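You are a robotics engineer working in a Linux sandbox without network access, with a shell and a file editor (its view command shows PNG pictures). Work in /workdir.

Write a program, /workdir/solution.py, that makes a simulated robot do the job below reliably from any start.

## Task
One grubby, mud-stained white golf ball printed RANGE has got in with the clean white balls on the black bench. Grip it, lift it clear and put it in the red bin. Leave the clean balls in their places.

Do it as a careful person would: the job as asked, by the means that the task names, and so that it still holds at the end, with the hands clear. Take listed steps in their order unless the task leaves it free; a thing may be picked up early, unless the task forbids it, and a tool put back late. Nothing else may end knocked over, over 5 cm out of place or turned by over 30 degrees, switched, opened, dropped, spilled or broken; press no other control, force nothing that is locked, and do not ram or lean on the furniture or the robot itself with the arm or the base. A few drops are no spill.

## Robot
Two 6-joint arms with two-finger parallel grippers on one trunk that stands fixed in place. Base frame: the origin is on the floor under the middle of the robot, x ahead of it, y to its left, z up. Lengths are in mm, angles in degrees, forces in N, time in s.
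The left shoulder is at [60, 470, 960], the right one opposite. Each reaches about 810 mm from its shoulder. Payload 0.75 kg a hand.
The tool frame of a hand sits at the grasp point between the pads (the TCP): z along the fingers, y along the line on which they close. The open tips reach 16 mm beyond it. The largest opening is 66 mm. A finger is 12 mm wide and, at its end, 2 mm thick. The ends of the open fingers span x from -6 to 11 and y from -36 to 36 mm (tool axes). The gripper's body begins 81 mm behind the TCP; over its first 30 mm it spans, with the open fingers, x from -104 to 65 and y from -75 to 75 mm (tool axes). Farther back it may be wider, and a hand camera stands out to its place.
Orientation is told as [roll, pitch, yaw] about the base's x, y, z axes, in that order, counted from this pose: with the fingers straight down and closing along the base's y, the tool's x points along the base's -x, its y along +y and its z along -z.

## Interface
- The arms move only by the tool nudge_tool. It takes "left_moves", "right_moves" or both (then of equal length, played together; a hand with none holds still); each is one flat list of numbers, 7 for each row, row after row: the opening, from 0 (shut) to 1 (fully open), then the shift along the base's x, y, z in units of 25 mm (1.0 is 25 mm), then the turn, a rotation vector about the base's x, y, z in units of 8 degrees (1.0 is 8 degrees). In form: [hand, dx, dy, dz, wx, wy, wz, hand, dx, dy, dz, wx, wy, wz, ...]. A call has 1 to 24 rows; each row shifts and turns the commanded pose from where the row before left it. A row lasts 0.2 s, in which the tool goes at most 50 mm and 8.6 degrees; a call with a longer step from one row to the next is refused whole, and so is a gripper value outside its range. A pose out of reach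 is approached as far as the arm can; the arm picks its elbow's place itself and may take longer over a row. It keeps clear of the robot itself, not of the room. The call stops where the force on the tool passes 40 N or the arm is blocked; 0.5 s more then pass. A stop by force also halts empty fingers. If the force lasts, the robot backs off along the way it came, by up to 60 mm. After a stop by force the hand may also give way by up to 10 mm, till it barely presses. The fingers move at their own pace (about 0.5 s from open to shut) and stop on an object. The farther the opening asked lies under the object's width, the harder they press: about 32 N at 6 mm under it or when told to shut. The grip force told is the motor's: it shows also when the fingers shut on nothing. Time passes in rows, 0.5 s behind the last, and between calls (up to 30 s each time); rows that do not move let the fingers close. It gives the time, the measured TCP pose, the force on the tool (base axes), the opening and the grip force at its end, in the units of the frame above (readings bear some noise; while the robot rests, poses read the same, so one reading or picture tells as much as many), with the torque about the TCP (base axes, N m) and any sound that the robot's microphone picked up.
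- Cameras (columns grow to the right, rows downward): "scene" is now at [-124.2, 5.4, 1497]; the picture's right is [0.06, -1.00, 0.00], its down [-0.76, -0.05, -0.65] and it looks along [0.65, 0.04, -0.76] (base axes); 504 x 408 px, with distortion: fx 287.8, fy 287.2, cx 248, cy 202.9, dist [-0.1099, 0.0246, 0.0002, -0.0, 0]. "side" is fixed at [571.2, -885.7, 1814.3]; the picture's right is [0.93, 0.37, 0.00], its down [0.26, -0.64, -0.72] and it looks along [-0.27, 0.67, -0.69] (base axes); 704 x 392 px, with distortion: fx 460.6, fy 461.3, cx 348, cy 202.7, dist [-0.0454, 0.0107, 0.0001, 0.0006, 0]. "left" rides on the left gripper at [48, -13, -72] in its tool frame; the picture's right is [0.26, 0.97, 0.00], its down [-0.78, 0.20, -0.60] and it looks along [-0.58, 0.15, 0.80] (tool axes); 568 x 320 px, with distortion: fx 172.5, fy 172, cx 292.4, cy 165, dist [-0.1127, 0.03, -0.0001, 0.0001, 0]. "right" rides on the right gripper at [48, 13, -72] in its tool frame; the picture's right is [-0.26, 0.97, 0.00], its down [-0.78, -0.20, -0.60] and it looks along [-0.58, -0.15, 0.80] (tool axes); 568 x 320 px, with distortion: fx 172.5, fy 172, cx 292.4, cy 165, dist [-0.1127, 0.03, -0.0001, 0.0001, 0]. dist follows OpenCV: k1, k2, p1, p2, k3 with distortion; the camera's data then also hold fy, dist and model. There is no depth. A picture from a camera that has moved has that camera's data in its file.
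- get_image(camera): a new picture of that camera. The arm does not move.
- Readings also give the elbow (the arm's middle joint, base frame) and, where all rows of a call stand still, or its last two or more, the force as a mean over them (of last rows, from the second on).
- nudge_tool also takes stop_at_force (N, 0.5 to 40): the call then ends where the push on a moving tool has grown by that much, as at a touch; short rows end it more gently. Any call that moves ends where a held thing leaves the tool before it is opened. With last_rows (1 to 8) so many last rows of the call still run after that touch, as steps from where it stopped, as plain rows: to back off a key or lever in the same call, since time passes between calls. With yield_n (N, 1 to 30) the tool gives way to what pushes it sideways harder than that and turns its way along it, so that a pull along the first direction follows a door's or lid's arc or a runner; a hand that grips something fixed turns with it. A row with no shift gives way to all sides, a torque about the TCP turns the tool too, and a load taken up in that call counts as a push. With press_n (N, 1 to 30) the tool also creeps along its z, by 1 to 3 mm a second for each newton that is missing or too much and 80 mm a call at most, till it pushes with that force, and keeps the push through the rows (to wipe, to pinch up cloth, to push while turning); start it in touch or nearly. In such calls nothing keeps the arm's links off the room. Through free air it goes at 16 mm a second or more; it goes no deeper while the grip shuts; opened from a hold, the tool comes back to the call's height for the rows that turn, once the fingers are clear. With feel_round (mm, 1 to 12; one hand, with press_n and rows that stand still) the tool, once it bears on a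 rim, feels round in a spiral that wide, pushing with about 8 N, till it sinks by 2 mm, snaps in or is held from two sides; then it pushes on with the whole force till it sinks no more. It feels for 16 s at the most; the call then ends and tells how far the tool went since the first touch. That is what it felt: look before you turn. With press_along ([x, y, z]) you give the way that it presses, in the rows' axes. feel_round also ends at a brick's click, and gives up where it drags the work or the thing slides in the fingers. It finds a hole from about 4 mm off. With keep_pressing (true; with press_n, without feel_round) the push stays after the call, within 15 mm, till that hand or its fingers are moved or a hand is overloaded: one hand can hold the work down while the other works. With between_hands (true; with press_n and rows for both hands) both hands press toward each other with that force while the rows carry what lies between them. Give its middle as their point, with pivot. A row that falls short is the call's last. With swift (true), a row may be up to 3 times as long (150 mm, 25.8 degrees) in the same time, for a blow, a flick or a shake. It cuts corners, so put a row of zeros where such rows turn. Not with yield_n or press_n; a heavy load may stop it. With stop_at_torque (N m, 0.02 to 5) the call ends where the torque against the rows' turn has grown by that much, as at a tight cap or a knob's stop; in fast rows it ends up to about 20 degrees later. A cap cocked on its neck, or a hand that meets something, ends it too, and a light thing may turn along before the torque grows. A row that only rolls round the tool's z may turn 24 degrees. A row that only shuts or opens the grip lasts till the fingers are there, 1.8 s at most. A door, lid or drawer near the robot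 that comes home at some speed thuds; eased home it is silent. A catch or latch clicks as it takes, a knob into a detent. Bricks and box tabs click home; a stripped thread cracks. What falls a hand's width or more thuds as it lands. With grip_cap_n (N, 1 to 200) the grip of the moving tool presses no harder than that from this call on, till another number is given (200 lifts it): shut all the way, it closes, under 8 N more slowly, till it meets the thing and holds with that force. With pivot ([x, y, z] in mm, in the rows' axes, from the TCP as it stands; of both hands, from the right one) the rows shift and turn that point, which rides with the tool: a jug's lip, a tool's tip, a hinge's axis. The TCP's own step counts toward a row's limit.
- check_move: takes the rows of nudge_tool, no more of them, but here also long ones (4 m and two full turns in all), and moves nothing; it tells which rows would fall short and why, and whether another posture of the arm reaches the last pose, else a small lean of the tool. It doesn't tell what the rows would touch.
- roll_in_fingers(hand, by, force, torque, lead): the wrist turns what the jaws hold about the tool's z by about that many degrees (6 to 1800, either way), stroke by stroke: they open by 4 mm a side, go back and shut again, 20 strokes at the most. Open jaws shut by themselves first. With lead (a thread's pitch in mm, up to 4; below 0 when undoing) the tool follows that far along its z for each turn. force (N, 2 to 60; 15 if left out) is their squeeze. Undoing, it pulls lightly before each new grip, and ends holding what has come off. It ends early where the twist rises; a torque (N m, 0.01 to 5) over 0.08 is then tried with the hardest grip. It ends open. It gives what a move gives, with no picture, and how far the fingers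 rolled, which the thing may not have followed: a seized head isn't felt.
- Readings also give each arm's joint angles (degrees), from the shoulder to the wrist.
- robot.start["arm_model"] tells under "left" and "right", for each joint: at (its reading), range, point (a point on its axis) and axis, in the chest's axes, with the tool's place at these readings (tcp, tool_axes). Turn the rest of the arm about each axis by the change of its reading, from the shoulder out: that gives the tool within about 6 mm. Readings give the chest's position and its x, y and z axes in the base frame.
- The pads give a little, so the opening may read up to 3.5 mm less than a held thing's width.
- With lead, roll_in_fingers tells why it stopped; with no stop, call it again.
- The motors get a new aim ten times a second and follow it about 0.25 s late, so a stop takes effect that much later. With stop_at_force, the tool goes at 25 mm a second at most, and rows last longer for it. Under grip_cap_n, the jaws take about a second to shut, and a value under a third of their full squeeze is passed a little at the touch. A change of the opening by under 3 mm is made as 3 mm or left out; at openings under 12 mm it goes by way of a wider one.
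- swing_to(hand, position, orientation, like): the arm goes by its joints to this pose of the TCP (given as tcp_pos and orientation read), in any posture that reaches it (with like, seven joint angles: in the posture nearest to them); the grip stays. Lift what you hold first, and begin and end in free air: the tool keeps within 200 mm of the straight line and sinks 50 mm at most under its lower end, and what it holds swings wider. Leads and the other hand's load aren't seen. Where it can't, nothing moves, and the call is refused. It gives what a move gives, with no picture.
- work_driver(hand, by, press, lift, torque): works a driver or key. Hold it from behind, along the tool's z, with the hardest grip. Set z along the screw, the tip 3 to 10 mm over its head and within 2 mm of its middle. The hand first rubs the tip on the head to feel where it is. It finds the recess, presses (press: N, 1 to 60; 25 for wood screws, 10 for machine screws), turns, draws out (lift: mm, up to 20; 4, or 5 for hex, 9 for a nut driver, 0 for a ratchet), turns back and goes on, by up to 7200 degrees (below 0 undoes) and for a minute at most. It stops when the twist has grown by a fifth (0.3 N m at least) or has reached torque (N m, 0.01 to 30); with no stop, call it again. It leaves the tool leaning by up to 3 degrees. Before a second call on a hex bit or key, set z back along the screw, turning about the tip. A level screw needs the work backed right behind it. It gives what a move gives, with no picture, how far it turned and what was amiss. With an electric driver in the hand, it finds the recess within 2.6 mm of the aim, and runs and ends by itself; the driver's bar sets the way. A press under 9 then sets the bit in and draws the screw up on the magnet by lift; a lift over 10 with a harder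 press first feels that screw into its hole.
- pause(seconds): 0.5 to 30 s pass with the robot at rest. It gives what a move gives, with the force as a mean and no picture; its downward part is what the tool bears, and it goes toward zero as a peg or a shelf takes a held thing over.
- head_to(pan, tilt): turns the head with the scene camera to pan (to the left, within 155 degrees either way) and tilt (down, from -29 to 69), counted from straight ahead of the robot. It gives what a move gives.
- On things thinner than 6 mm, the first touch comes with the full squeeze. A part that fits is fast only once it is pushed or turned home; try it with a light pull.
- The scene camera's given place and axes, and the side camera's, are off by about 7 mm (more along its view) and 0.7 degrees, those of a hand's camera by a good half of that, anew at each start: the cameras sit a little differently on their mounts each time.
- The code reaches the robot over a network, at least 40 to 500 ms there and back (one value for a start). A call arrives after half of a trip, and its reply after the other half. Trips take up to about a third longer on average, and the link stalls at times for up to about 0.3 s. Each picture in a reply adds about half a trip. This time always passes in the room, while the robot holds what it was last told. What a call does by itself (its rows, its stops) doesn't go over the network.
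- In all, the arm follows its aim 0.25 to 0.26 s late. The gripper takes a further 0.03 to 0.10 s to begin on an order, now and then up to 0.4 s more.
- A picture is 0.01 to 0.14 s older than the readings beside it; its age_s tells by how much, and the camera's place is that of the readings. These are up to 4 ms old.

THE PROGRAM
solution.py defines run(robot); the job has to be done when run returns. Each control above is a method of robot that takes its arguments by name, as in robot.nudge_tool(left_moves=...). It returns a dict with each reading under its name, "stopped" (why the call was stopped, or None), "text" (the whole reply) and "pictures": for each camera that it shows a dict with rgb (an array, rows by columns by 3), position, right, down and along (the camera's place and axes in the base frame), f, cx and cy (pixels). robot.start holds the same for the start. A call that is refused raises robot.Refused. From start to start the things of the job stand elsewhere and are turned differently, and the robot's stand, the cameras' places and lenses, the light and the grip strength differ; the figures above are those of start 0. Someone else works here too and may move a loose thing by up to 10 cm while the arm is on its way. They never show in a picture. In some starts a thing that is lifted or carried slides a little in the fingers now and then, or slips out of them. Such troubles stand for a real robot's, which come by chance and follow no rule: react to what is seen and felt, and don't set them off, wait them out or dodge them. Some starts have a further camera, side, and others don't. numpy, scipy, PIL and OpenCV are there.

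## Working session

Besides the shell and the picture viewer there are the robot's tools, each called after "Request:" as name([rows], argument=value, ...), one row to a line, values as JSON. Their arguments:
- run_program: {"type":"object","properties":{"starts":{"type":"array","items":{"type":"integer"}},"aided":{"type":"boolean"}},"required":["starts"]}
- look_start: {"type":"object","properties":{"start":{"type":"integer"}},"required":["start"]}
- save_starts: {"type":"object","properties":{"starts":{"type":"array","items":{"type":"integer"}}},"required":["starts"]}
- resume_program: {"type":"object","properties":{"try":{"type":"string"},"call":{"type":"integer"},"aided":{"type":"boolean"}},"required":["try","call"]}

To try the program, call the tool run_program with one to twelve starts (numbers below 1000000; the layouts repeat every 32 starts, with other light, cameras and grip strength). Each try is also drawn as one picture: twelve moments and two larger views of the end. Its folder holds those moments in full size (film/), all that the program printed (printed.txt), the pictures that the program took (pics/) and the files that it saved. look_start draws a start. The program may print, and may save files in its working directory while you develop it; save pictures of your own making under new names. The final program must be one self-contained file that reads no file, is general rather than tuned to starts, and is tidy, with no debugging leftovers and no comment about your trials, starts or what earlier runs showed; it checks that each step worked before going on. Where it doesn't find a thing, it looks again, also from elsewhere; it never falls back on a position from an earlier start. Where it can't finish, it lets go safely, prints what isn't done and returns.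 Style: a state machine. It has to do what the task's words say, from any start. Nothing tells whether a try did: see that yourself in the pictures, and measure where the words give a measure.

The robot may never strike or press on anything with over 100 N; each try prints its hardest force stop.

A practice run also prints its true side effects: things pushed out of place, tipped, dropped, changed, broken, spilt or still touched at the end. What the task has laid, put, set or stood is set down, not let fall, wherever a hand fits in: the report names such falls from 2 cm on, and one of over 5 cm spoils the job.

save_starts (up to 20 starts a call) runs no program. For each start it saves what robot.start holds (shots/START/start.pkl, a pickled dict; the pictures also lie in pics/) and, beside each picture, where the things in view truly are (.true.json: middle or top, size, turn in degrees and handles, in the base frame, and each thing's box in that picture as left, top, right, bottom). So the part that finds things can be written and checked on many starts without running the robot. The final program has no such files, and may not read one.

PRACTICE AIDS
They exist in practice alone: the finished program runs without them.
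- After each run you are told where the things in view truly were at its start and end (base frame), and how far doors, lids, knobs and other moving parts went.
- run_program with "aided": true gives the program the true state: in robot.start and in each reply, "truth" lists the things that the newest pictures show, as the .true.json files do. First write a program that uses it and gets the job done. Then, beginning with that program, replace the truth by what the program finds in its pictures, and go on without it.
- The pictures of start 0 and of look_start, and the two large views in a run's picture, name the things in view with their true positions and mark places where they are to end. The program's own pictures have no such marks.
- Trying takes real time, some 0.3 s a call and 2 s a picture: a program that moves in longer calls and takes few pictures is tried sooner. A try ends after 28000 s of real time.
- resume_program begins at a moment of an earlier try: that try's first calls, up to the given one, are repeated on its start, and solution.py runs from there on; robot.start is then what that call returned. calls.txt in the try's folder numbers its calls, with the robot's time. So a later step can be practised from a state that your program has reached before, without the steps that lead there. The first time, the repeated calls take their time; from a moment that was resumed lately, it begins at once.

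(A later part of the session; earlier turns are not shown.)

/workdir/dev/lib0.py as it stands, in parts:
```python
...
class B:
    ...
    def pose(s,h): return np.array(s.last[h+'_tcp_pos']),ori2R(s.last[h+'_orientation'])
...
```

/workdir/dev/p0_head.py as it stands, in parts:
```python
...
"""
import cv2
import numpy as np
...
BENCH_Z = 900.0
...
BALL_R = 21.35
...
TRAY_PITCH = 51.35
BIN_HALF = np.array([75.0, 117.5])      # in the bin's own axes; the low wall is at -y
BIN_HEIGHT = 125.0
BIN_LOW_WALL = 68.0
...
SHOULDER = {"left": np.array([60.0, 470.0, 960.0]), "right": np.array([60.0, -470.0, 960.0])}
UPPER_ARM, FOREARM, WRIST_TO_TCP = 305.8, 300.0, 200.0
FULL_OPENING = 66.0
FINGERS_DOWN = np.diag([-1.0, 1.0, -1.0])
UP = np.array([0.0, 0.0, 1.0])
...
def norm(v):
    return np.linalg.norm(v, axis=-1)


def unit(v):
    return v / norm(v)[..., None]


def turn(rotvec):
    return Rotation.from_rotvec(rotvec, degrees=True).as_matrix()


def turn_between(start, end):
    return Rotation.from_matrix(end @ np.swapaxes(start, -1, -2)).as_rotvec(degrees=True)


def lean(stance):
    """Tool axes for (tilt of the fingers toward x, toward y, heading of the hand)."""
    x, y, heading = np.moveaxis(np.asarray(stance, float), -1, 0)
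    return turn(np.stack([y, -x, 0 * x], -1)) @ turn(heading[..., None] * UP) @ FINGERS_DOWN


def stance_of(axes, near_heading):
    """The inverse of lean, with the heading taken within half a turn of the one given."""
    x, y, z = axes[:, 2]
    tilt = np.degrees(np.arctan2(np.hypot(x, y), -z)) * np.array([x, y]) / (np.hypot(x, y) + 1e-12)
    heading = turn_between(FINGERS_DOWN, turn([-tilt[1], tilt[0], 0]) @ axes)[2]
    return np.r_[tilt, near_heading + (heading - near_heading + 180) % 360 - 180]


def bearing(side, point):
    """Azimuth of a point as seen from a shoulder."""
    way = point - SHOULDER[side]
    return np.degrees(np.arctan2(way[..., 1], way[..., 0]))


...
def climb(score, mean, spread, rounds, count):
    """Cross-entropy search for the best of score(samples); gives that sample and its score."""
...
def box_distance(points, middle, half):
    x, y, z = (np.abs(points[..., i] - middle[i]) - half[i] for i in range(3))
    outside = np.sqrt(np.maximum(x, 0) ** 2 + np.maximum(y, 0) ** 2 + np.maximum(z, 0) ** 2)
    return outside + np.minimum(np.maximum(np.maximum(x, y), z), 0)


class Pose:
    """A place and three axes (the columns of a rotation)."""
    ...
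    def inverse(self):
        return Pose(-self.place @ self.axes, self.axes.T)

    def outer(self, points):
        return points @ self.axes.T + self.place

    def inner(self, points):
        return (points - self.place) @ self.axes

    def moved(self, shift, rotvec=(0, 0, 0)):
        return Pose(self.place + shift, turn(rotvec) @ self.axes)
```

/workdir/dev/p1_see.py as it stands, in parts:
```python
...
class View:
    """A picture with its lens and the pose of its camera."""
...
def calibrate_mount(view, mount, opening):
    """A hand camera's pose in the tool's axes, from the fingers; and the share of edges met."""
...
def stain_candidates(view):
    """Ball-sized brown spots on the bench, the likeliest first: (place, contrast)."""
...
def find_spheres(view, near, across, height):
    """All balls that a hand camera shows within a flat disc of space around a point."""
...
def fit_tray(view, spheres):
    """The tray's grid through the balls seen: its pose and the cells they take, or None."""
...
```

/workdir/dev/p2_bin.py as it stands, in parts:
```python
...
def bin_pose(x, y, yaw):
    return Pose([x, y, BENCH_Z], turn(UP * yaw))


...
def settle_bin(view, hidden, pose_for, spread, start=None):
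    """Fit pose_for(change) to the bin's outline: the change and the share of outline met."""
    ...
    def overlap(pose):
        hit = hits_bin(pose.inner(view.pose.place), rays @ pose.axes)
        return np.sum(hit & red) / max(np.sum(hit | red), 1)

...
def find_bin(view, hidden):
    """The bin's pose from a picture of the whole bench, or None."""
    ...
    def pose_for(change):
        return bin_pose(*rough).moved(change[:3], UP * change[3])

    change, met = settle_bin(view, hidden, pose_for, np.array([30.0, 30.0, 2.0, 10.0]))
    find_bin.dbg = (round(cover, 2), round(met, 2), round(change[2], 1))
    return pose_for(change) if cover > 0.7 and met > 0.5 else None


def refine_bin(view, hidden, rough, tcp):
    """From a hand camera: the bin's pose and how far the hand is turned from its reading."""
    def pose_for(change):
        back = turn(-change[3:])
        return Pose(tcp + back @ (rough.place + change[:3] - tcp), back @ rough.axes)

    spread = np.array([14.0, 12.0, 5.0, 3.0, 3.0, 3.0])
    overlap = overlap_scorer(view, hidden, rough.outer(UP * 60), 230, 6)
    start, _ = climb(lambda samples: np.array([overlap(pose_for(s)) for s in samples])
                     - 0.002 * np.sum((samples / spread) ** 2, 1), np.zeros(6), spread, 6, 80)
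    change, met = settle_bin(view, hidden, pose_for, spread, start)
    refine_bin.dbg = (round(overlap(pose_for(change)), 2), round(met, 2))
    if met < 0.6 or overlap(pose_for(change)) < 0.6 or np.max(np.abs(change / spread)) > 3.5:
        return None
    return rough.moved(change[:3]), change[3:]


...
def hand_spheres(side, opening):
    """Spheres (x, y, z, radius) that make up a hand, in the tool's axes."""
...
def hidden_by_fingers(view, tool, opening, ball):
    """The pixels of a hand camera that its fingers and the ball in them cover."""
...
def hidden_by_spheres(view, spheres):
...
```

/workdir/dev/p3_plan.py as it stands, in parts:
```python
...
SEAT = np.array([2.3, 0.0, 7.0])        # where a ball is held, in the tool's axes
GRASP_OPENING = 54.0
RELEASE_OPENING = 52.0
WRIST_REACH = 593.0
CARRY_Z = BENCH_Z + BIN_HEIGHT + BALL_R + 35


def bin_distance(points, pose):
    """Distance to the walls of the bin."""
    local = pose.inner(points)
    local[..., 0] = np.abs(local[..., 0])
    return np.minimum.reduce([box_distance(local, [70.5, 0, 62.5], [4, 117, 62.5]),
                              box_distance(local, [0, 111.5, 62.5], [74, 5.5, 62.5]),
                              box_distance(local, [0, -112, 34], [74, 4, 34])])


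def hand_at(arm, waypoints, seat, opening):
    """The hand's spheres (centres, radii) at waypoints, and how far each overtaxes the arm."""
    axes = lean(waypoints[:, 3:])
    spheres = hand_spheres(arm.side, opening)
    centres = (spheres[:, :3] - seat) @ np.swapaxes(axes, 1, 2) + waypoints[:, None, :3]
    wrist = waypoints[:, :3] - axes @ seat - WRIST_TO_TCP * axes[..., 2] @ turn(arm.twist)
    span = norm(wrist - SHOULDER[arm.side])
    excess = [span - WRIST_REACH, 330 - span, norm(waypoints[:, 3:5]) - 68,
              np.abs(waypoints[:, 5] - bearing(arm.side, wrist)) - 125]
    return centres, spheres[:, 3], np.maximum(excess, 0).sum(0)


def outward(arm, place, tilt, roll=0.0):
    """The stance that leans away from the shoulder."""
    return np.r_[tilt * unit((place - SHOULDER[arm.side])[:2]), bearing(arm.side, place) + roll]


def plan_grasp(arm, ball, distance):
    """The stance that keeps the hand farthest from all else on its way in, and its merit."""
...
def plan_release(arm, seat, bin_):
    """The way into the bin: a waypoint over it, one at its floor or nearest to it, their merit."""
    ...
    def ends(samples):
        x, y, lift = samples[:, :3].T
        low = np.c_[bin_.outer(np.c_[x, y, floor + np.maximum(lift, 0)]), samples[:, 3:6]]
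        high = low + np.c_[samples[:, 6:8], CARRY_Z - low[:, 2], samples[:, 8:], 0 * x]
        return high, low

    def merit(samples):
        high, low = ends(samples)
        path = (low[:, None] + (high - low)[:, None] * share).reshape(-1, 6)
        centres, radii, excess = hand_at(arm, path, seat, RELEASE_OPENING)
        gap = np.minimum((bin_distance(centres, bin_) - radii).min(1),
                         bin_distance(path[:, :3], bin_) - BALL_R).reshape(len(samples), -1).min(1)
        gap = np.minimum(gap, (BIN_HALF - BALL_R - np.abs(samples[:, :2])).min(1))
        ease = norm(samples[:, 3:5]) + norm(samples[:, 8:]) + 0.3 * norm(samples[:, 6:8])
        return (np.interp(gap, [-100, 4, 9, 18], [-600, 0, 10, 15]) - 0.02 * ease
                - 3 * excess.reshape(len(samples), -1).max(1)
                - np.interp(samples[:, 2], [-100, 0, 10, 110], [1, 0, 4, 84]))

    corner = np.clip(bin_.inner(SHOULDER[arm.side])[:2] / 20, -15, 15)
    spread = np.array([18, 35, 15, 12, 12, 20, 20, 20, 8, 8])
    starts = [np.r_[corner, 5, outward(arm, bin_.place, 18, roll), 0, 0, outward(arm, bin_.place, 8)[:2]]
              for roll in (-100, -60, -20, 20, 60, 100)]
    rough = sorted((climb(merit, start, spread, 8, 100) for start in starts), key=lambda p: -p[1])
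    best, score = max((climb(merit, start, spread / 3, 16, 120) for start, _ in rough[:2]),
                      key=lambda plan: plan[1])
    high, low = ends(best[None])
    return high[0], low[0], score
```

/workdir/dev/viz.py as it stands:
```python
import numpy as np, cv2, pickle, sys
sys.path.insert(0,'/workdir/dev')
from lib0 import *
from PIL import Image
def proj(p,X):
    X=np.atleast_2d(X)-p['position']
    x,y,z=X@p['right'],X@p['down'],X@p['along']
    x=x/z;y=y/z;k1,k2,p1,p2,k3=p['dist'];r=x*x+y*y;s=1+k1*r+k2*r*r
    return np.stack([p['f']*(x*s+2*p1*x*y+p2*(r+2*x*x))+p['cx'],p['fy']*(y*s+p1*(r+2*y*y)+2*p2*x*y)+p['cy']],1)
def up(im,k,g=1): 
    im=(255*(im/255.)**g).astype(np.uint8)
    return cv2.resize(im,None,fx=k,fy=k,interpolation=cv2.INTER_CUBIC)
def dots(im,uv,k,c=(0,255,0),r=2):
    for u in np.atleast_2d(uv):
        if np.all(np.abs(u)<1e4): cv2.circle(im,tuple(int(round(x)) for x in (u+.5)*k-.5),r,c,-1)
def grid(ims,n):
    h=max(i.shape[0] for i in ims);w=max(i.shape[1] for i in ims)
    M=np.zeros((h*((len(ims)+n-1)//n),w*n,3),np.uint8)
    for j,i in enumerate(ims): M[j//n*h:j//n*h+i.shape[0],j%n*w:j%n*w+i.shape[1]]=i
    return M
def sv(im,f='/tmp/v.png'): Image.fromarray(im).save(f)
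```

```bash
cd /workdir && python3 - <<'E'
t=open('dev/p3_plan.py').read()
a=t.index('def bin_distance');b=t.index('def hand_at')
t=t[:a]+'''def bin_distance(points, pose, wall=4.0):
    """Distance to the walls of the bin, taken as 2 * wall thick from their inner faces."""
    local = pose.inner(points)
    local[..., 0] = np.abs(local[..., 0])
    side, back, front = BIN_INSIDE + wall
    return np.minimum.reduce([
        box_distance(local, [side, wall, 0], [wall, BIN_HALF[1] + wall, BIN_HEIGHT]),
        box_distance(local, [0, back, 0], [side, wall, BIN_HEIGHT]),
        box_distance(local, [0, -front, 0], [side + wall, wall, BIN_LOW_WALL])])


'''+t[b:]
t=t.replace("CARRY_Z =","BIN_INSIDE = np.array([67.0, 106.0, 108.0])     # to its side, back and front walls\nCARRY_Z =")
t=t.replace('''        gap = np.minimum((bin_distance(centres, bin_) - radii).min(1),
                         bin_distance(path[:, :3], bin_) - BALL_R).reshape(len(samples), -1).min(1)
        gap = np.minimum(gap, (BIN_HALF - BALL_R - np.abs(samples[:, :2])).min(1))
''','''        gap = np.minimum((bin_distance(centres, bin_, 100) - radii).min(1),
                         bin_distance(path[:, :3], bin_, 100) - BALL_R)
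        gap = gap.reshape(len(samples), -1).min(1)
''')
a=t.index('    corner = np.clip');b=t.index('    high, low = ends(best[None])')
t=t[:a]+'''    spread = np.array([18, 35, 15, 12, 12, 20, 20, 20, 8, 8])
    through_front = 35 * np.r_[bin_.axes[:2, 1], 0]
    starts = [np.r_[0, 0, 8, stance, -stance[:2], outward(arm, bin_.place, 8)[:2]]
              for roll in (-100, -60, -20, 20, 60, 100)
              for stance in (outward(arm, bin_.place, 18, roll),
                             outward(arm, bin_.place, 5, roll) + through_front)]
    rough = sorted((climb(merit, start, spread, 8, 100) for start in starts), key=lambda p: -p[1])
    best, score = max((climb(merit, start, spread / 3, 18, 140) for start, _ in rough[:3]),
                      key=lambda plan: plan[1])
'''+t[b:]
open('dev/p3_plan.py','w').write(t)
E
sed -i 's/Pool(4)/Pool(2)/' dev/t_plan.py;  OMP_NUM_THREADS=1 python3 dev/t_plan.py
cat > dev/t_pass.py <<'E'
import sys,json,time; sys.path.insert(0,'/workdir/dev')
from viz import *
exec(''.join(open('dev/'+f).read() for f in('p0_head.py','p1_see.py','p2_bin.py','p3_plan.py')))
np.set_printoptions(suppress=True,precision=0,linewidth=170,legacy='1.25')
class A:
    def __init__(s,side): s.side=side;s.twist=np.zeros(3)
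def ik(side,place,axes):
    w=place-200*axes[:,2]-SHOULDER[side];az=np.arctan2(w[1],w[0]);r=np.hypot(*w[:2]);d=norm(w)
    el=np.arctan2(w[2],r)-np.arccos((d*d+300**2-305.8**2)/(2*d*300))
    f=np.array([np.cos(az)*np.cos(el),np.sin(az)*np.cos(el),np.sin(el)]);s=np.array([-np.sin(az),np.cos(az),0])
    z=axes[:,2];p=np.degrees(np.arccos(f@z));a=unit(np.cross(f,z))
    return np.degrees(np.arctan2(np.cross(s,a)@f,s@a)),p,np.degrees(np.arctan2(np.cross(a,axes[:,1])@z,a@axes[:,1])),d
P=np.array([420,0,1080.])
for tx,ty in((10,45),(10,50),(10,55),(0,60),(10,60),(0,65)):
  for hr,hl in((90,0),(0,-90),(45,-135),(135,-45),(110,-20),(70,20)):
    a=np.r_[P,tx,ty,hr];b=np.r_[P,tx,-ty,hl]
    c1,r1,_=hand_at(A('right'),a[None],SEAT,42);c2,r2,_=hand_at(A('left'),b[None],SEAT,42)
    D=norm(c1[:,None]-c2)-r1[:,None]-r2
    print(tx,ty,hr,hl,'finger gap',D[:110,:110].min().round(1),'body',min(D[110:].min(),D[:,110:].min()).round(1),'low',min((c1[0,:,2]-r1).min(),(c2[0,:,2]-r2).min()).round(),np.array(ik('right',P,lean(a[3:]))),np.array(ik('left',P,lean(b[3:])))) if (D:=norm(c1[0][:,None]-c2[0])-r1[:,None]-r2) is None else print(tx,ty,hr,hl,'finger gap',D[:110,:110].min().round(1),'body',min(D[110:].min(),D[:,110:].min()).round(1),'low',min((c1[0,:,2]-r1).min(),(c2[0,:,2]-r2).min()).round(),np.array(ik('right',P,lean(a[3:]))),np.array(ik('left',P,lean(b[3:]))))
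E
python3 dev/t_pass.py
```

```text
0 right -1.9 lift 4 gap 3.2 tilt 42 roll -43 2.6 | left 13.3 lift 0 gap 15.6 tilt 12 roll -83 2.7 |
1 right -25.9 lift 48 gap 8.1 tilt 52 roll -43 2.8 | left 12.1 lift 0 gap 14.4 tilt 23 roll -20 2.8 |
2 right 13.3 lift 0 gap 15.7 tilt 11 roll 109 2.8 | left 13.4 lift 0 gap 15.1 tilt 11 roll 55 2.7 |
3 right -45.3 lift 73 gap 137.6 tilt 16 roll -122 3.0 | left 13.2 lift 0 gap 15.7 tilt 12 roll -87 2.9 |
4 right -30.9 lift 40 gap 2.9 tilt 55 roll 47 2.9 | left 13.6 lift 0 gap 15.8 tilt 11 roll 20 2.8 |
5 right 12.4 lift 0 gap 13.7 tilt 22 roll 70 2.8 | left 10.3 lift 0 gap 11.5 tilt 37 roll 13 2.9 |
6 right -45.1 lift 73 gap 31.0 tilt 25 roll 53 2.2 | left 12.3 lift 0 gap 14.4 tilt 19 roll -83 2.8 |
7 right -45.4 lift 73 gap 37.2 tilt 40 roll -131 2.8 | left 12.5 lift 0 gap 14.9 tilt 15 roll 76 2.8 |
8 right 6.0 lift 7 gap 8.6 tilt 33 roll -72 2.8 | left 10.6 lift 0 gap 12.5 tilt 35 roll -99 2.8 |
9 right 7.5 lift 0 gap 6.5 tilt 45 roll -15 3.0 | left 13.5 lift 0 gap 15.5 tilt 11 roll -67 3.0 |
10 right -39.6 lift 65 gap 9.0 tilt 53 roll -13 2.9 | left 13.5 lift 0 gap 15.5 tilt 11 roll -59 2.9 |
11 right 3.7 lift 16 gap 373.5 tilt 68 roll 91 2.9 | left 13.2 lift 0 gap 15.7 tilt 11 roll -79 2.9 |
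12 right 11.4 lift 0 gap 13.5 tilt 38 roll 41 2.8 | left 12.5 lift 0 gap 14.7 tilt 11 roll -7 2.9 |
13 right -69.5 lift 172 gap 241.6 tilt 7 roll -55 2.9 | left -14.7 lift 22 gap 4.1 tilt 54 roll -36 2.9 |
14 right -32.2 lift 56 gap 7.5 tilt 51 roll 3 2.8 | left 13.2 lift 0 gap 14.3 tilt 11 roll 46 2.7 |
15 right 9.1 lift 0 gap 9.9 tilt 43 roll 48 2.8 | left 12.9 lift 0 gap 15.0 tilt 11 roll -5 3.0 |
16 right 13.0 lift 0 gap 15.2 tilt 11 roll 3 2.9 | left 13.2 lift 0 gap 15.6 tilt 12 roll -50 2.9 |
17 right -55.4 lift 60 gap 4.0 tilt 62 roll -91 2.7 | left 13.6 lift 0 gap 15.5 tilt 11 roll -25 2.7 |
18 right 9.9 lift 0 gap 9.4 tilt 27 roll -48 2.7 | left 12.7 lift 0 gap 15.2 tilt 19 roll -94 2.8 |
19 right 11.1 lift 0 gap 12.5 tilt 20 roll -14 2.9 | left 13.2 lift 0 gap 15.7 tilt 12 roll -53 2.9 |
10 45 90 0 finger gap 9.3 body 23.3 low 1056.0 [ 29.  53. -55. 532.] [-29.  53. -35. 532.]
10 45 0 -90 finger gap 9.3 body 23.3 low 1056.0 [ 29.  53.  35. 532.] [-29.  53.  55. 532.]
10 45 45 -135 finger gap 3.8 body 37.2 low 1057.0 [ 29.  53. -10. 532.] [-29.  53. 100. 532.]
10 45 135 -45 finger gap 3.8 body 37.2 low 1057.0 [  29.   53. -100.  532.] [-29.  53.  10. 532.]
10 45 110 -20 finger gap 9.5 body 25.0 low 1057.0 [ 29.  53. -75. 532.] [-29.  53. -15. 532.]
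10 45 70 20 finger gap 6.4 body 28.1 low 1056.0 [ 29.  53. -35. 532.] [-29.  53. -55. 532.]
10 50 90 0 finger gap 10.7 body 39.9 low 1056.0 [ 37.  48. -61. 520.] [-37.  48. -29. 520.]
10 50 0 -90 finger gap 10.7 body 39.9 low 1056.0 [ 37.  48.  29. 520.] [-37.  48.  61. 520.]
10 50 45 -135 finger gap 4.7 body 53.0 low 1057.0 [ 37.  48. -16. 520.] [-37.  48. 106. 520.]
10 50 135 -45 finger gap 4.7 body 53.0 low 1057.0 [  37.   48. -106.  520.] [-37.  48.  16. 520.]
10 50 110 -20 finger gap 10.8 body 41.1 low 1056.0 [ 37.  48. -81. 520.] [-37.  48.  -9. 520.]
10 50 70 20 finger gap 8.6 body 45.9 low 1056.0 [ 37.  48. -41. 520.] [-37.  48. -49. 520.]
10 55 90 0 finger gap 12.0 body 59.1 low 1055.0 [ 46.  44. -69. 507.] [-46.  44. -21. 507.]
10 55 0 -90 finger gap 12.0 body 59.1 low 1055.0 [ 46.  44.  21. 507.] [-46.  44.  69. 507.]
10 55 45 -135 finger gap 6.0 body 60.2 low 1056.0 [ 46.  44. -24. 507.] [-46.  44. 114. 507.]
10 55 135 -45 finger gap 6.0 body 60.2 low 1056.0 [  46.   44. -114.  507.] [-46.  44.  24. 507.]
10 55 110 -20 finger gap 12.3 body 59.4 low 1056.0 [ 46.  44. -89. 507.] [-46.  44.  -1. 507.]
10 55 70 20 finger gap 9.4 body 55.0 low 1055.0 [ 46.  44. -49. 507.] [-46.  44. -41. 507.]
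0 60 90 0 finger gap 13.2 body 64.1 low 1055.0 [ 57.  53. -74. 516.] [-57.  53. -16. 516.]
0 60 0 -90 finger gap 13.2 body 64.1 low 1055.0 [ 57.  53.  16. 516.] [-57.  53.  74. 516.]
0 60 45 -135 finger gap 7.7 body 66.1 low 1058.0 [ 57.  53. -29. 516.] [-57.  53. 119. 516.]
0 60 135 -45 finger gap 7.7 body 66.1 low 1058.0 [  57.   53. -119.  516.] [-57.  53.  29. 516.]
0 60 110 -20 finger gap 11.3 body 63.3 low 1055.0 [ 57.  53. -94. 516.] [-57.  53.   4. 516.]
0 60 70 20 finger gap 11.8 body 63.4 low 1055.0 [ 57.  53. -54. 516.] [-57.  53. -36. 516.]
10 60 90 0 finger gap 12.6 body 63.5 low 1055.0 [ 56.  41. -79. 496.] [-56.  41. -11. 496.]
10 60 0 -90 finger gap 12.6 body 63.5 low 1055.0 [ 56.  41.  11. 496.] [-56.  41.  79. 496.]
10 60 45 -135 finger gap 8.1 body 64.2 low 1056.0 [ 56.  41. -34. 496.] [-56.  41. 124. 496.]
10 60 135 -45 finger gap 8.1 body 64.2 low 1056.0 [  56.   41. -124.  496.] [-56.  41.  34. 496.]
10 60 110 -20 finger gap 13.7 body 63.4 low 1055.0 [ 56.  41. -99. 496.] [-56.  41.   9. 496.]
10 60 70 20 finger gap 10.5 body 61.7 low 1055.0 [ 56.  41. -59. 496.] [-56.  41. -31. 496.]
0 65 90 0 finger gap 14.1 body 64.7 low 1050.0 [ 66.  51. -82. 505.] [-66.  51.  -8. 505.]
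0 65 0 -90 finger gap 14.1 body 64.7 low 1050.0 [ 66.  51.   8. 505.] [-66.  51.  82. 505.]
0 65 45 -135 finger gap 9.9 body 66.8 low 1056.0 [ 66.  51. -37. 505.] [-66.  51. 127. 505.]
0 65 135 -45 finger gap 9.9 body 66.8 low 1056.0 [  66.   51. -127.  505.] [-66.  51.  37. 505.]
0 65 110 -20 finger gap 12.4 body 64.3 low 1050.0 [  66.   51. -102.  505.] [-66.  51.  12. 505.]
0 65 70 20 finger gap 13.1 body 64.2 low 1049.0 [ 66.  51. -62. 505.] [-66.  51. -28. 505.]
```

```bash
cd /workdir && python3 - <<'E'
t=open('dev/p3_plan.py').read()
t=t.replace('''        x, y, lift = samples[:, :3].T
        low = np.c_[bin_.outer(np.c_[x, y, floor + np.maximum(lift, 0)]), samples[:, 3:6]]
        high = low + np.c_[samples[:, 6:8], CARRY_Z - low[:, 2], samples[:, 8:], 0 * x]
''','''        inside = np.clip(samples[:, :3], [-45, -85, 0], [45, 85, 140])
        low = np.c_[bin_.outer(inside + floor * UP), samples[:, 3:6]]
        high = low + np.c_[samples[:, 6:8], CARRY_Z - low[:, 2], samples[:, 8:], np.zeros(len(low))]
''')
open('dev/p3_plan.py','w').write(t)
t=open('dev/p2_bin.py').read()
t=t.replace('''        return bin_pose(*rough).moved(change[:3], UP * change[3])

    change, met = settle_bin(view, hidden, pose_for, np.array([30.0, 30.0, 2.0, 10.0]))
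    find_bin.dbg = (round(cover, 2), round(met, 2), round(change[2], 1))
''','''        return bin_pose(*(rough + change))

    change, met = settle_bin(view, hidden, pose_for, np.array([30.0, 30.0, 10.0]))
    note("find_bin", cover, met)  #DBG
''')
t=t.replace('''    refine_bin.dbg = (round(overlap(pose_for(change)), 2), round(met, 2))
''','''    note("refine_bin", overlap(pose_for(change)), met, change)  #DBG
''')
t=t.replace("def refine_bin(view, hidden, rough, tcp):","def refine_bin(view, hidden, rough, tcp, doubt):")
t=t.replace("spread = np.array([14.0, 12.0, 5.0, 3.0, 3.0, 3.0])","spread = doubt * np.array([14.0, 12.0, 5.0, 3.0, 3.0, 3.0])")
open('dev/p2_bin.py','w').write(t)
E
cat > dev/p4_arm.py <<'E'
# --------------------------------------------------------------------------- the robot

class Stopped(Exception):
    """A move ended early."""


class Arm:
    """One arm, with what its camera has shown about the errors of its readings."""

    def __init__(self, body, side):
        self.body, self.side = body, side
        self.twist = np.zeros(3)        # how far the hand is turned from its reading
        self.seat = SEAT
        self.opening = FULL_OPENING
        self.told_mount = self.tool().inverse() @ View(body.robot.start["pictures"][side]).pose
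        self.mount, self.mount_quality = self.told_mount, 0.4

    def reading(self, name):
        return np.array(self.body.readings[f"{self.side}_{name}"])

    def tool(self):
        axes = Rotation.from_euler("xyz", self.reading("orientation"), degrees=True).as_matrix()
        return Pose(self.reading("tcp_pos"), turn(self.twist) @ axes @ FINGERS_DOWN)

    def waypoint(self):
        tool = self.tool()
        return np.r_[tool.outer(self.seat), stance_of(tool.axes, bearing(self.side, tool.place))]

    def holds_ball(self):
        return self.opening == 0 and abs(self.reading("width") - 2 * BALL_R) < 8

    def spheres(self):
        """Spheres that make up the whole arm, in the base frame."""
        tool, hand = self.tool(), hand_spheres(self.side, self.reading("width"))
        hand = np.vstack([hand, np.r_[self.seat, BALL_R]])
        joints = SHOULDER[self.side], self.reading("elbow"), tool.outer(-WRIST_TO_TCP * UP)
        links = np.vstack([np.linspace(*joints[:2], 10), np.linspace(*joints[1:], 10)])
        return np.vstack([np.c_[tool.outer(hand[:, :3]), hand[:, 3]],
                          np.c_[links, np.full(len(links), 40)]])

    def look(self):
        """A picture from the hand's camera, and the pose of the tool as it was taken."""
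        view = self.body.look(self.side)
        tool = (view.pose @ self.told_mount.inverse()).moved(0, self.twist)
        if self.mount_quality < 0.85 and self.opening > 0:
            mount, quality = calibrate_mount(view, self.told_mount, self.reading("width"))
            note("mount", self.side, mount.place, quality)  #DBG
            if quality > self.mount_quality:
                self.mount, self.mount_quality = mount, quality
        view.pose = tool @ self.mount
        return view, tool

    def correct(self, rotvec):
        self.twist = turn_between(np.eye(3), turn(rotvec) @ turn(self.twist))

    def play(self, steps, **limits):
        rows = np.c_[np.full(len(steps), self.opening / FULL_OPENING), steps]
        for part in np.array_split(rows, np.ceil(len(rows) / 24)):
            moves = {f"{self.side}_moves": part.ravel().tolist()}
            self.body.readings = self.body.robot.nudge_tool(**moves, **limits)
            if self.body.readings["stopped"]:
                raise Stopped(self.body.readings["stopped"])

    def set_opening(self, opening):
        self.opening = opening
        self.play(np.zeros((5, 6)))

    def travel(self, goal, step=25.0, **limits):
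        """Go straight to a waypoint, by at most step mm a row."""
        start = self.waypoint()
        count = max(norm((goal - start)[:3]) / step, norm((goal - start)[3:]) / 6, 1)
        path = np.linspace(start, goal, int(np.ceil(count)) + 1)
        axes = lean(path[:, 3:])
        shifts = np.diff(path[:, :3] - axes @ self.seat, axis=0)
        turns = turn_between(axes[:-1], axes[1:]) @ turn(self.twist)
        self.play(np.vstack([np.c_[shifts / 25, turns / 8], np.zeros((2, 6))]), **limits)

    def settle(self, goal, within, step=10.0):
        """Go to a waypoint and make up for what the soft joints fall short."""
        for _ in range(4):
            if norm((goal - self.waypoint()) * [1, 1, 1, 0.4, 0.4, 0.4]) < within:
                break
            self.travel(goal, step)

    def backed_off(self, waypoint, distance):
        return waypoint - np.r_[distance * lean(waypoint[3:])[:, 2], 0, 0, 0]

    def rise(self):
        """Draw back along the fingers till the hand is above everything on the bench."""
        here = self.waypoint()
        if here[2] < CARRY_Z - 15:
            goal = self.backed_off(here, CARRY_Z - here[2])
            goal[2] = CARRY_Z
            self.settle(goal, 12)

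    def park(self):
        self.rise()
        if abs(self.waypoint()[1]) < 420:
            self.travel(np.r_[SHOULDER[self.side] + [240, 0, 200], 10, 0, 0], 35)


class Body:
    """The robot with its latest readings."""

    def __init__(self, robot):
        self.robot, self.readings = robot, robot.start
        self.arms = [Arm(self, side) for side in ("left", "right")]

    def look(self, camera):
        return View(self.robot.get_image(camera=camera)["pictures"][camera])

    def overview(self, pan, tilt):
        """A picture from the head, and the pixels in it that the arms cover."""
        if norm(np.subtract(self.readings["head pan, tilt"], (pan, tilt))) > 2:
            self.readings = self.robot.head_to(pan=pan, tilt=tilt)
        view = self.look("scene")
        return view, hidden_by_spheres(view, np.vstack([arm.spheres() for arm in self.arms]))

    def wait(self, seconds):
        self.readings = self.robot.pause(seconds=seconds)

    def other(self, arm):
        return self.arms[1 - self.arms.index(arm)]


E
cat > dev/p5_job.py <<'E'
# --------------------------------------------------------------------------- the job

HEAD_POSES = [(0, 42), (-22, 40), (22, 40), (0, 55)]
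PASS_PLACE = np.array([420.0, 0.0, CARRY_Z + 10])
PASS_STANCE = {"right": np.array([0.0, 60.0, 90.0]), "left": np.array([0.0, -60.0, 0.0])}
MOST_VISITS = 7


def ball_near(arm, place, within):
    """The ball that a hand's camera shows near a place, or None."""
    view, tool = arm.look()
    spheres = [s for s in find_spheres(view, place, within, within) if norm(s.place - place) < 1.3 * within]
    note("ball_near", [(tool.inner(s.place), s.support, s.mud, s.light) for s in spheres])  #DBG
    return max(spheres, key=lambda sphere: sphere.support, default=None)


class Job:
    """The state machine. Each state is a method that returns the next state, or None at the end."""

    def __init__(self, robot):
        self.body = Body(robot)
        self.arm = None             # the arm at work
        self.bin = None
        self.ball = None            # where the stained ball is thought to be
        self.clean = np.zeros((0, 3))
        self.leads = []             # places that may be the stained ball, still to be inspected
        self.way_in = None          # waypoints over the bin and at its floor

    def run(self):
        state, visits = self.survey, Counter()
        while state:
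            visits[state] += 1
            note("STATE", state.__name__)  #DBG
            if visits[state] > MOST_VISITS:
                return self.give_up(state.__name__)
            try:
                state = state()
            except (Stopped, self.body.robot.Refused) as reason:
                print(f"{state.__name__}: {reason}")
                state = self.recover

    def locate_bin(self):
        for head in HEAD_POSES:
            pose = find_bin(*self.body.overview(*head))
            if pose:
                return pose
        return None

    def clearance(self, points):
        """Distance to the bench, the bin, the clean balls and the tray under them."""
        gap = np.minimum(points[..., 2] - BENCH_Z, bin_distance(points, self.bin))
        for place in self.clean[np.argsort(norm(self.clean - self.ball))[:8]]:
            gap = np.minimum(gap, norm(points - place) - BALL_R)
        return gap

    def survey(self):
        """Find the bin and the places where the stained ball may be."""
        for arm in self.body.arms:
            arm.park()
        self.bin = self.locate_bin()
        if self.bin is None:
            return self.survey
        for head in HEAD_POSES:
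            view, hidden = self.body.overview(*head)
            self.leads = [place for place, _ in stain_candidates(view)][:3]
            if self.leads:
                return self.inspect
        return self.survey

    def inspect(self):
        """Look at a lead from close by: is it the stained ball, and what lies around it?"""
        if not self.leads:
            return self.survey
        lead = self.leads.pop(0)
        arm = self.arm = min(self.body.arms, key=lambda a: norm(lead - SHOULDER[a.side]))
        self.body.other(arm).park()
        arm.opening = FULL_OPENING
        tilt = np.interp(norm(lead - SHOULDER[arm.side]), [500, 750], [15, 45])
        arm.travel(arm.backed_off(np.r_[lead, outward(arm, lead, tilt)],
                                  (CARRY_Z - lead[2]) / np.cos(np.radians(tilt))), 35)
        view, tool = arm.look()
        spheres = find_spheres(view, lead, 130, 40)
        note("inspect", lead, [(s.place, s.support, s.mud, s.light) for s in spheres])  #DBG
        stained = max((s for s in spheres if s.support > 0.55), key=lambda s: s.mud, default=None)
        if stained is None or stained.mud < 0.14:
            return self.inspect
        self.ball = stained.place
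        tray = fit_tray(view, spheres)
        if tray:
            grid, cells = tray
            square = 90 * np.round(turn_between(np.eye(3), grid.axes)[2] / 90)
            error = turn_between(grid.axes, turn(square * UP))
            arm.correct(error)
            mend = tool.moved(0, error) @ tool.inverse()
            low, high = cells.min(0), cells.max(0) + 1
            cells = np.mgrid[low[0]:high[0], low[1]:high[1], 0:1].reshape(3, -1).T
            places = (mend @ grid).outer(cells * TRAY_PITCH)
            self.ball = mend.outer(self.ball)
            own = norm(places - self.ball) < 12
            self.ball = places[own][0] if own.any() else self.ball
            self.clean = places[~own]
            note("tray", error, self.ball, len(cells), own.any())  #DBG
        return self.approach

    def approach(self):
        """Bring the open fingers around the ball, looking again on the way."""
        arm = self.arm
        stance, merit = plan_grasp(arm, self.ball, self.clearance)
        note("grasp", stance, merit)  #DBG
        arm.opening = GRASP_OPENING
        for back, within in ((100, 8), (50, 3), (24, 1.5), (0, 1.5)):
            arm.settle(arm.backed_off(np.r_[self.ball, stance], back), within, 6 + back / 8)
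            seen = ball_near(arm, self.ball, 20)
            if seen is None:
                return self.survey
            note("seen", seen.place, seen.place - self.ball)  #DBG
            self.ball = seen.place
        return self.grip

    def grip(self):
        self.arm.set_opening(0)
        return self.lift if self.arm.holds_ball() else self.recover

    def lift(self):
        arm = self.arm
        arm.travel(arm.backed_off(arm.waypoint(), 12) + np.r_[22 * UP, 0, 0, 0], 6)
        arm.rise()
        return self.choose_hand if self.check_hold() else self.recover

    def check_hold(self):
        """Is the ball still in the fingers? Notes where it sits in them."""
        arm = self.arm
        if arm.holds_ball():
            seen = ball_near(arm, arm.waypoint()[:3], 12)
            if seen:
                arm.seat = arm.tool().inner(seen.place) * [1, 0, 1]
        return arm.holds_ball()

    def choose_hand(self):
        """Keep the ball in this hand if it gets to the bin's floor about as well as the other."""
        pose = self.locate_bin()
        if pose is None:
            self.arm.park()
            return self.choose_hand
        self.bin = pose
        merit = plan_release(self.arm, self.arm.seat, pose)[2]
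        note("own merit", pose.place, merit)  #DBG
        if merit < 11 and plan_release(self.body.other(self.arm), SEAT, pose)[2] > merit + 2:
            return self.hand_over
        return self.carry

    def hand_over(self):
        """Pass the ball to the other hand, whose fingers close across those that hold it."""
        giver, taker = self.arm, self.body.other(self.arm)
        giver.settle(np.r_[PASS_PLACE, PASS_STANCE[giver.side]], 12, 20)
        taker.opening, taker.seat = FULL_OPENING, SEAT
        ball = giver.waypoint()[:3]
        for back, within in ((90, 12), (40, 3), (0, 1.5)):
            taker.settle(taker.backed_off(np.r_[ball, PASS_STANCE[taker.side]], back), within, 8 + back / 4)
            seen = ball_near(taker, ball, 15 + back / 4)
            if seen is None or not giver.holds_ball():
                return self.recover
            note("seen", seen.place, seen.place - ball)  #DBG
            ball = seen.place
        taker.settle(np.r_[ball, PASS_STANCE[taker.side]], 2)
        taker.set_opening(0)
        if not taker.holds_ball():
            return self.recover
        giver.set_opening(FULL_OPENING)
        self.arm = taker
        giver.travel(giver.backed_off(giver.waypoint(), 90), 12)
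        giver.park()
        return self.carry if self.check_hold() else self.recover

    def sight_bin(self, doubt):
        """Fix the bin's place as this hand's camera has it; tells whether that worked."""
        arm = self.arm
        view, tool = arm.look()
        hidden = hidden_by_fingers(view, tool, arm.reading("width"), arm.seat)
        fit = refine_bin(view, hidden, self.bin, tool.place, doubt)
        if fit:
            self.bin = fit[0]
            arm.correct(fit[1])
        note("sight_bin", bool(fit), self.bin.place, arm.twist)  #DBG
        return fit is not None

    def carry(self):
        """Take the ball to where the hand's camera sees the bin, then over the bin."""
        arm = self.arm
        way = (self.bin.place - SHOULDER[arm.side]) * [1, 1, 0]
        place = SHOULDER[arm.side] + unit(way) * np.clip(norm(way) - 110, 270, 480)
        arm.travel(np.r_[place[:2], CARRY_Z + 40, outward(arm, place, 10)], 20)
        before = self.locate_bin()
        if before is None or bin_moved(before, self.bin):
            return self.choose_hand
        self.bin = before
        self.sight_bin(1.0)
        high, low, merit = plan_release(arm, arm.seat, self.bin)
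        note("release", high, low, merit)  #DBG
        arm.settle(high, 5, 20)
        after = self.locate_bin()
        if after is None or bin_moved(after, before):
            return self.choose_hand
        planned = self.bin.place
        self.sight_bin(0.4)
        self.way_in = np.array([high, low]) + np.r_[self.bin.place - planned, 0, 0, 0]
        return self.lower if self.check_hold() else self.recover

    def lower(self):
        for waypoint in np.linspace(*self.way_in, 5):
            self.arm.settle(waypoint, 3)
        return self.release

    def release(self):
        self.arm.look()  #DBG
        self.arm.set_opening(RELEASE_OPENING)
        self.arm.look()  #DBG
        for waypoint in np.linspace(*self.way_in, 7)[-2::-1]:
            self.arm.settle(waypoint, 6)
        return self.verify

    def verify(self):
        seen = ball_near(self.arm, self.way_in[1, :3], 50)
        self.arm.park()
        print("ball seen in bin:", seen is not None)
        return None

    def recover(self):
        self.body.wait(2)
        self.body.look("scene")
        return None

    def give_up(self, step):
        print("not done", step)


def bin_moved(one, other):
    return norm(one.place - other.place) > 15 or norm(turn_between(one.axes, other.axes)) > 6


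def run(robot):
    Job(robot).run()
E
sed -i 's/^import cv2/from collections import Counter\n\nimport cv2/' dev/p0_head.py
cat > dev/p9_dbg.py <<'E'


import pickle as _pk, traceback as _tb
np.set_printoptions(suppress=True, precision=1, linewidth=250, legacy='1.25')
_OUT=[]; _LOG=[]
def _fmt(a):
    if isinstance(a,(list,tuple)): return '('+' '.join(_fmt(x) for x in a)+')'
    if isinstance(a,(float,np.floating)): return '%.2f'%a
    return ' '.join(str(a).split())
def note(*a): _OUT.append(' '.join(_fmt(x) for x in a)); _LOG.append(('note',_OUT[-1]))
class _Spy:
    def __init__(s,r): s._r=r; s.start=r.start; s.Refused=r.Refused; s.n=0; _LOG.append(('start',r.start))
    def __getattr__(s,name):
        def call(**kw):
            r=getattr(s._r,name)(**kw); s.n+=1; _LOG.append((name,r))
            if name=='get_image':
                note('  #%d pic'%s.n,kw['camera'],*[(t['name'][:6],np.array(t['centre']),t['yaw']) for t in r.get('truth',[])[:2]])
            return r
        return call
_travel=Arm.travel
def _t(self,goal,*a,**k):
    try: _travel(self,goal,*a,**k)
    finally: note('  #%d'%self.body.robot.n,self.side[0],'t',self.body.readings['t'],goal,'err',self.waypoint()-goal,'F',self.reading('contact_force'),'w',self.reading('width'),self.body.readings['stopped'] or '')
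Arm.travel=_t
_so=Arm.set_opening
def _s(self,o,*a,**k):
    try: _so(self,o,*a,**k)
    finally: note('  #%d'%self.body.robot.n,self.side[0],'open',o,self.waypoint(),'F',self.reading('contact_force'),'w',self.reading('width'),self.reading('grasp_force'),self.body.readings['stopped'] or '')
Arm.set_opening=_s
_lk=Arm.look
def _l(self):
    v,t=_lk(self); _LOG.append(('look',dict(side=self.side,cam=(v.pose.place,v.pose.axes),tool=(t.place,t.axes),width=float(self.reading('width')),seat=self.seat,opening=self.opening))); return v,t
Arm.look=_l
_run=run
def run(robot):
    try: _run(_Spy(robot))
    except Exception: note(_tb.format_exc()); print(_tb.format_exc()[-600:])
    finally:
        open('out.txt','w').write('\n'.join(_OUT)+'\n'); _pk.dump(_LOG,open('log.pkl','wb'))
E
cat > dev/build.sh <<'E'
cd /workdir/dev
if [ "$1" = final ]; then cat p[0-5]_*.py | grep -v '#DBG' > ../solution.py; else cat p[0-5]_*.py p9_dbg.py $2 > ../solution.py; fi
python3 -m py_compile ../solution.py
E
sh dev/build.sh
```

```text
(no output)
```

Request:
run_program(starts=[2,3], aided=true)

```text
start 2: the program ran to its end; ended at 98 s after 63 calls; force stops 0; side effects: none; picture: runs/006_start2/film.png
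truly, at the start (base frame, mm): golf ball middle [611.0, -158.0, 945.0], turned 92.0 degrees; reject bin middle [341.0, 33.0, 962.0], turned -4.0 degrees; golf ball middle [611.0, -466.0, 945.0], turned 119.0 degrees; golf ball middle [611.0, 486.0, 945.0], turned 41.0 degrees; golf ball middle [611.0, 435.0, 945.0], turned -161.0 degrees; golf ball middle [611.0, -517.0, 945.0], turned -130.0 degrees; golf ball middle [611.0, -415.0, 945.0], turned 5.0 degrees; golf ball middle [611.0, 537.0, 945.0], turned -124.0 degrees; golf ball middle [611.0, 383.0, 945.0], turned -79.0 degrees; golf ball middle [611.0, -569.0, 945.0], turned 88.0 degrees; golf ball middle [611.0, -363.0, 945.0], turned -52.0 degrees; golf ball middle [611.0, 589.0, 945.0], turned 48.0 degrees; golf ball middle [611.0, -620.0, 945.0], turned 103.0 degrees; golf ball middle [611.0, -312.0, 945.0], turned 159.0 degrees; golf ball middle [611.0, 640.0, 945.0], turned 90.0 degrees; golf ball middle [662.0, -466.0, 945.0], turned 27.0 degrees
truly, at the end (base frame, mm): golf ball middle [364.0, -11.0, 925.0], turned 38.0 degrees; reject bin middle [341.0, 33.0, 962.0], turned -4.0 degrees; golf ball middle [611.0, 486.0, 945.0], turned 41.0 degrees; golf ball middle [611.0, 435.0, 945.0], turned -161.0 degrees; golf ball middle [611.0, -466.0, 945.0], turned 119.0 degrees; golf ball middle [611.0, -517.0, 945.0], turned -130.0 degrees; golf ball middle [611.0, 537.0, 945.0], turned -124.0 degrees; golf ball middle [611.0, -415.0, 945.0], turned 5.0 degrees; golf ball middle [611.0, 383.0, 945.0], turned -79.0 degrees; golf ball middle [611.0, -569.0, 945.0], turned 88.0 degrees; golf ball middle [611.0, -363.0, 945.0], turned -52.0 degrees; golf ball middle [611.0, 589.0, 945.0], turned 48.0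 degrees; golf ball middle [611.0, -620.0, 945.0], turned 103.0 degrees; golf ball middle [611.0, -312.0, 945.0], turned 159.0 degrees; golf ball middle [611.0, 640.0, 945.0], turned 90.0 degrees; golf ball middle [662.0, 486.0, 945.0], turned 142.0 degrees
ball seen in bin: True

start 3: the program ran to its end; ended at 84 s after 50 calls; force stops 1, the hardest at 40 N; side effects: tray in is still touched; picture: runs/006_start3/film.png
truly, at the start (base frame, mm): golf ball middle [661.0, -158.0, 945.0], turned 92.0 degrees; reject bin middle [497.0, 79.0, 962.0], turned 44.0 degrees; golf ball middle [661.0, -466.0, 945.0], turned 119.0 degrees; golf ball middle [661.0, 486.0, 945.0], turned 41.0 degrees; golf ball middle [661.0, 435.0, 945.0], turned -161.0 degrees; golf ball middle [661.0, -517.0, 945.0], turned -130.0 degrees; golf ball middle [661.0, -415.0, 945.0], turned 5.0 degrees; golf ball middle [661.0, 537.0, 945.0], turned -124.0 degrees; golf ball middle [661.0, 383.0, 945.0], turned -79.0 degrees; golf ball middle [661.0, -569.0, 945.0], turned 88.0 degrees; golf ball middle [661.0, -363.0, 945.0], turned -52.0 degrees; golf ball middle [661.0, 589.0, 945.0], turned 48.0 degrees; golf ball middle [661.0, -620.0, 945.0], turned 103.0 degrees; golf ball middle [661.0, -312.0, 945.0], turned 159.0 degrees
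truly, at the end (base frame, mm): golf ball middle [661.0, -158.0, 945.0], turned 92.0 degrees; reject bin middle [497.0, 79.0, 962.0], turned 44.0 degrees; golf ball middle [661.0, -209.0, 945.0], turned -128.0 degrees; golf ball middle [712.0, -158.0, 945.0], turned 63.0 degrees; golf ball middle [712.0, -209.0, 945.0], turned 66.0 degrees; golf ball middle [661.0, -261.0, 945.0], turned 146.0 degrees; golf ball middle [763.0, -158.0, 945.0], turned 77.0 degrees; golf ball middle [712.0, -261.0, 945.0], turned -92.0 degrees; golf ball middle [763.0, -209.0, 945.0], turned -44.0 degrees; golf ball middle [661.0, -312.0, 945.0], turned 159.0 degrees; golf ball middle [763.0, -261.0, 945.0], turned -48.0 degrees; golf ball middle [815.0, -158.0, 945.0], turned 74.0 degrees; golf ball middle [712.0, -312.0, 945.0], turned -74.0 degrees; golf ball middle [815.0, -209.0, 945.0], turned 168.0 degrees; golf ball middle [763.0, -312.0, 945.0], turned -179.0 degrees; golf ball middle [815.0, -261.0, 945.0], turned -73.0 degrees
approach: stopped in row 6 (right hand): the force on the tool passed its limit at 40 N (the readings are from after the stop); the commanded pose is now the measured one
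```

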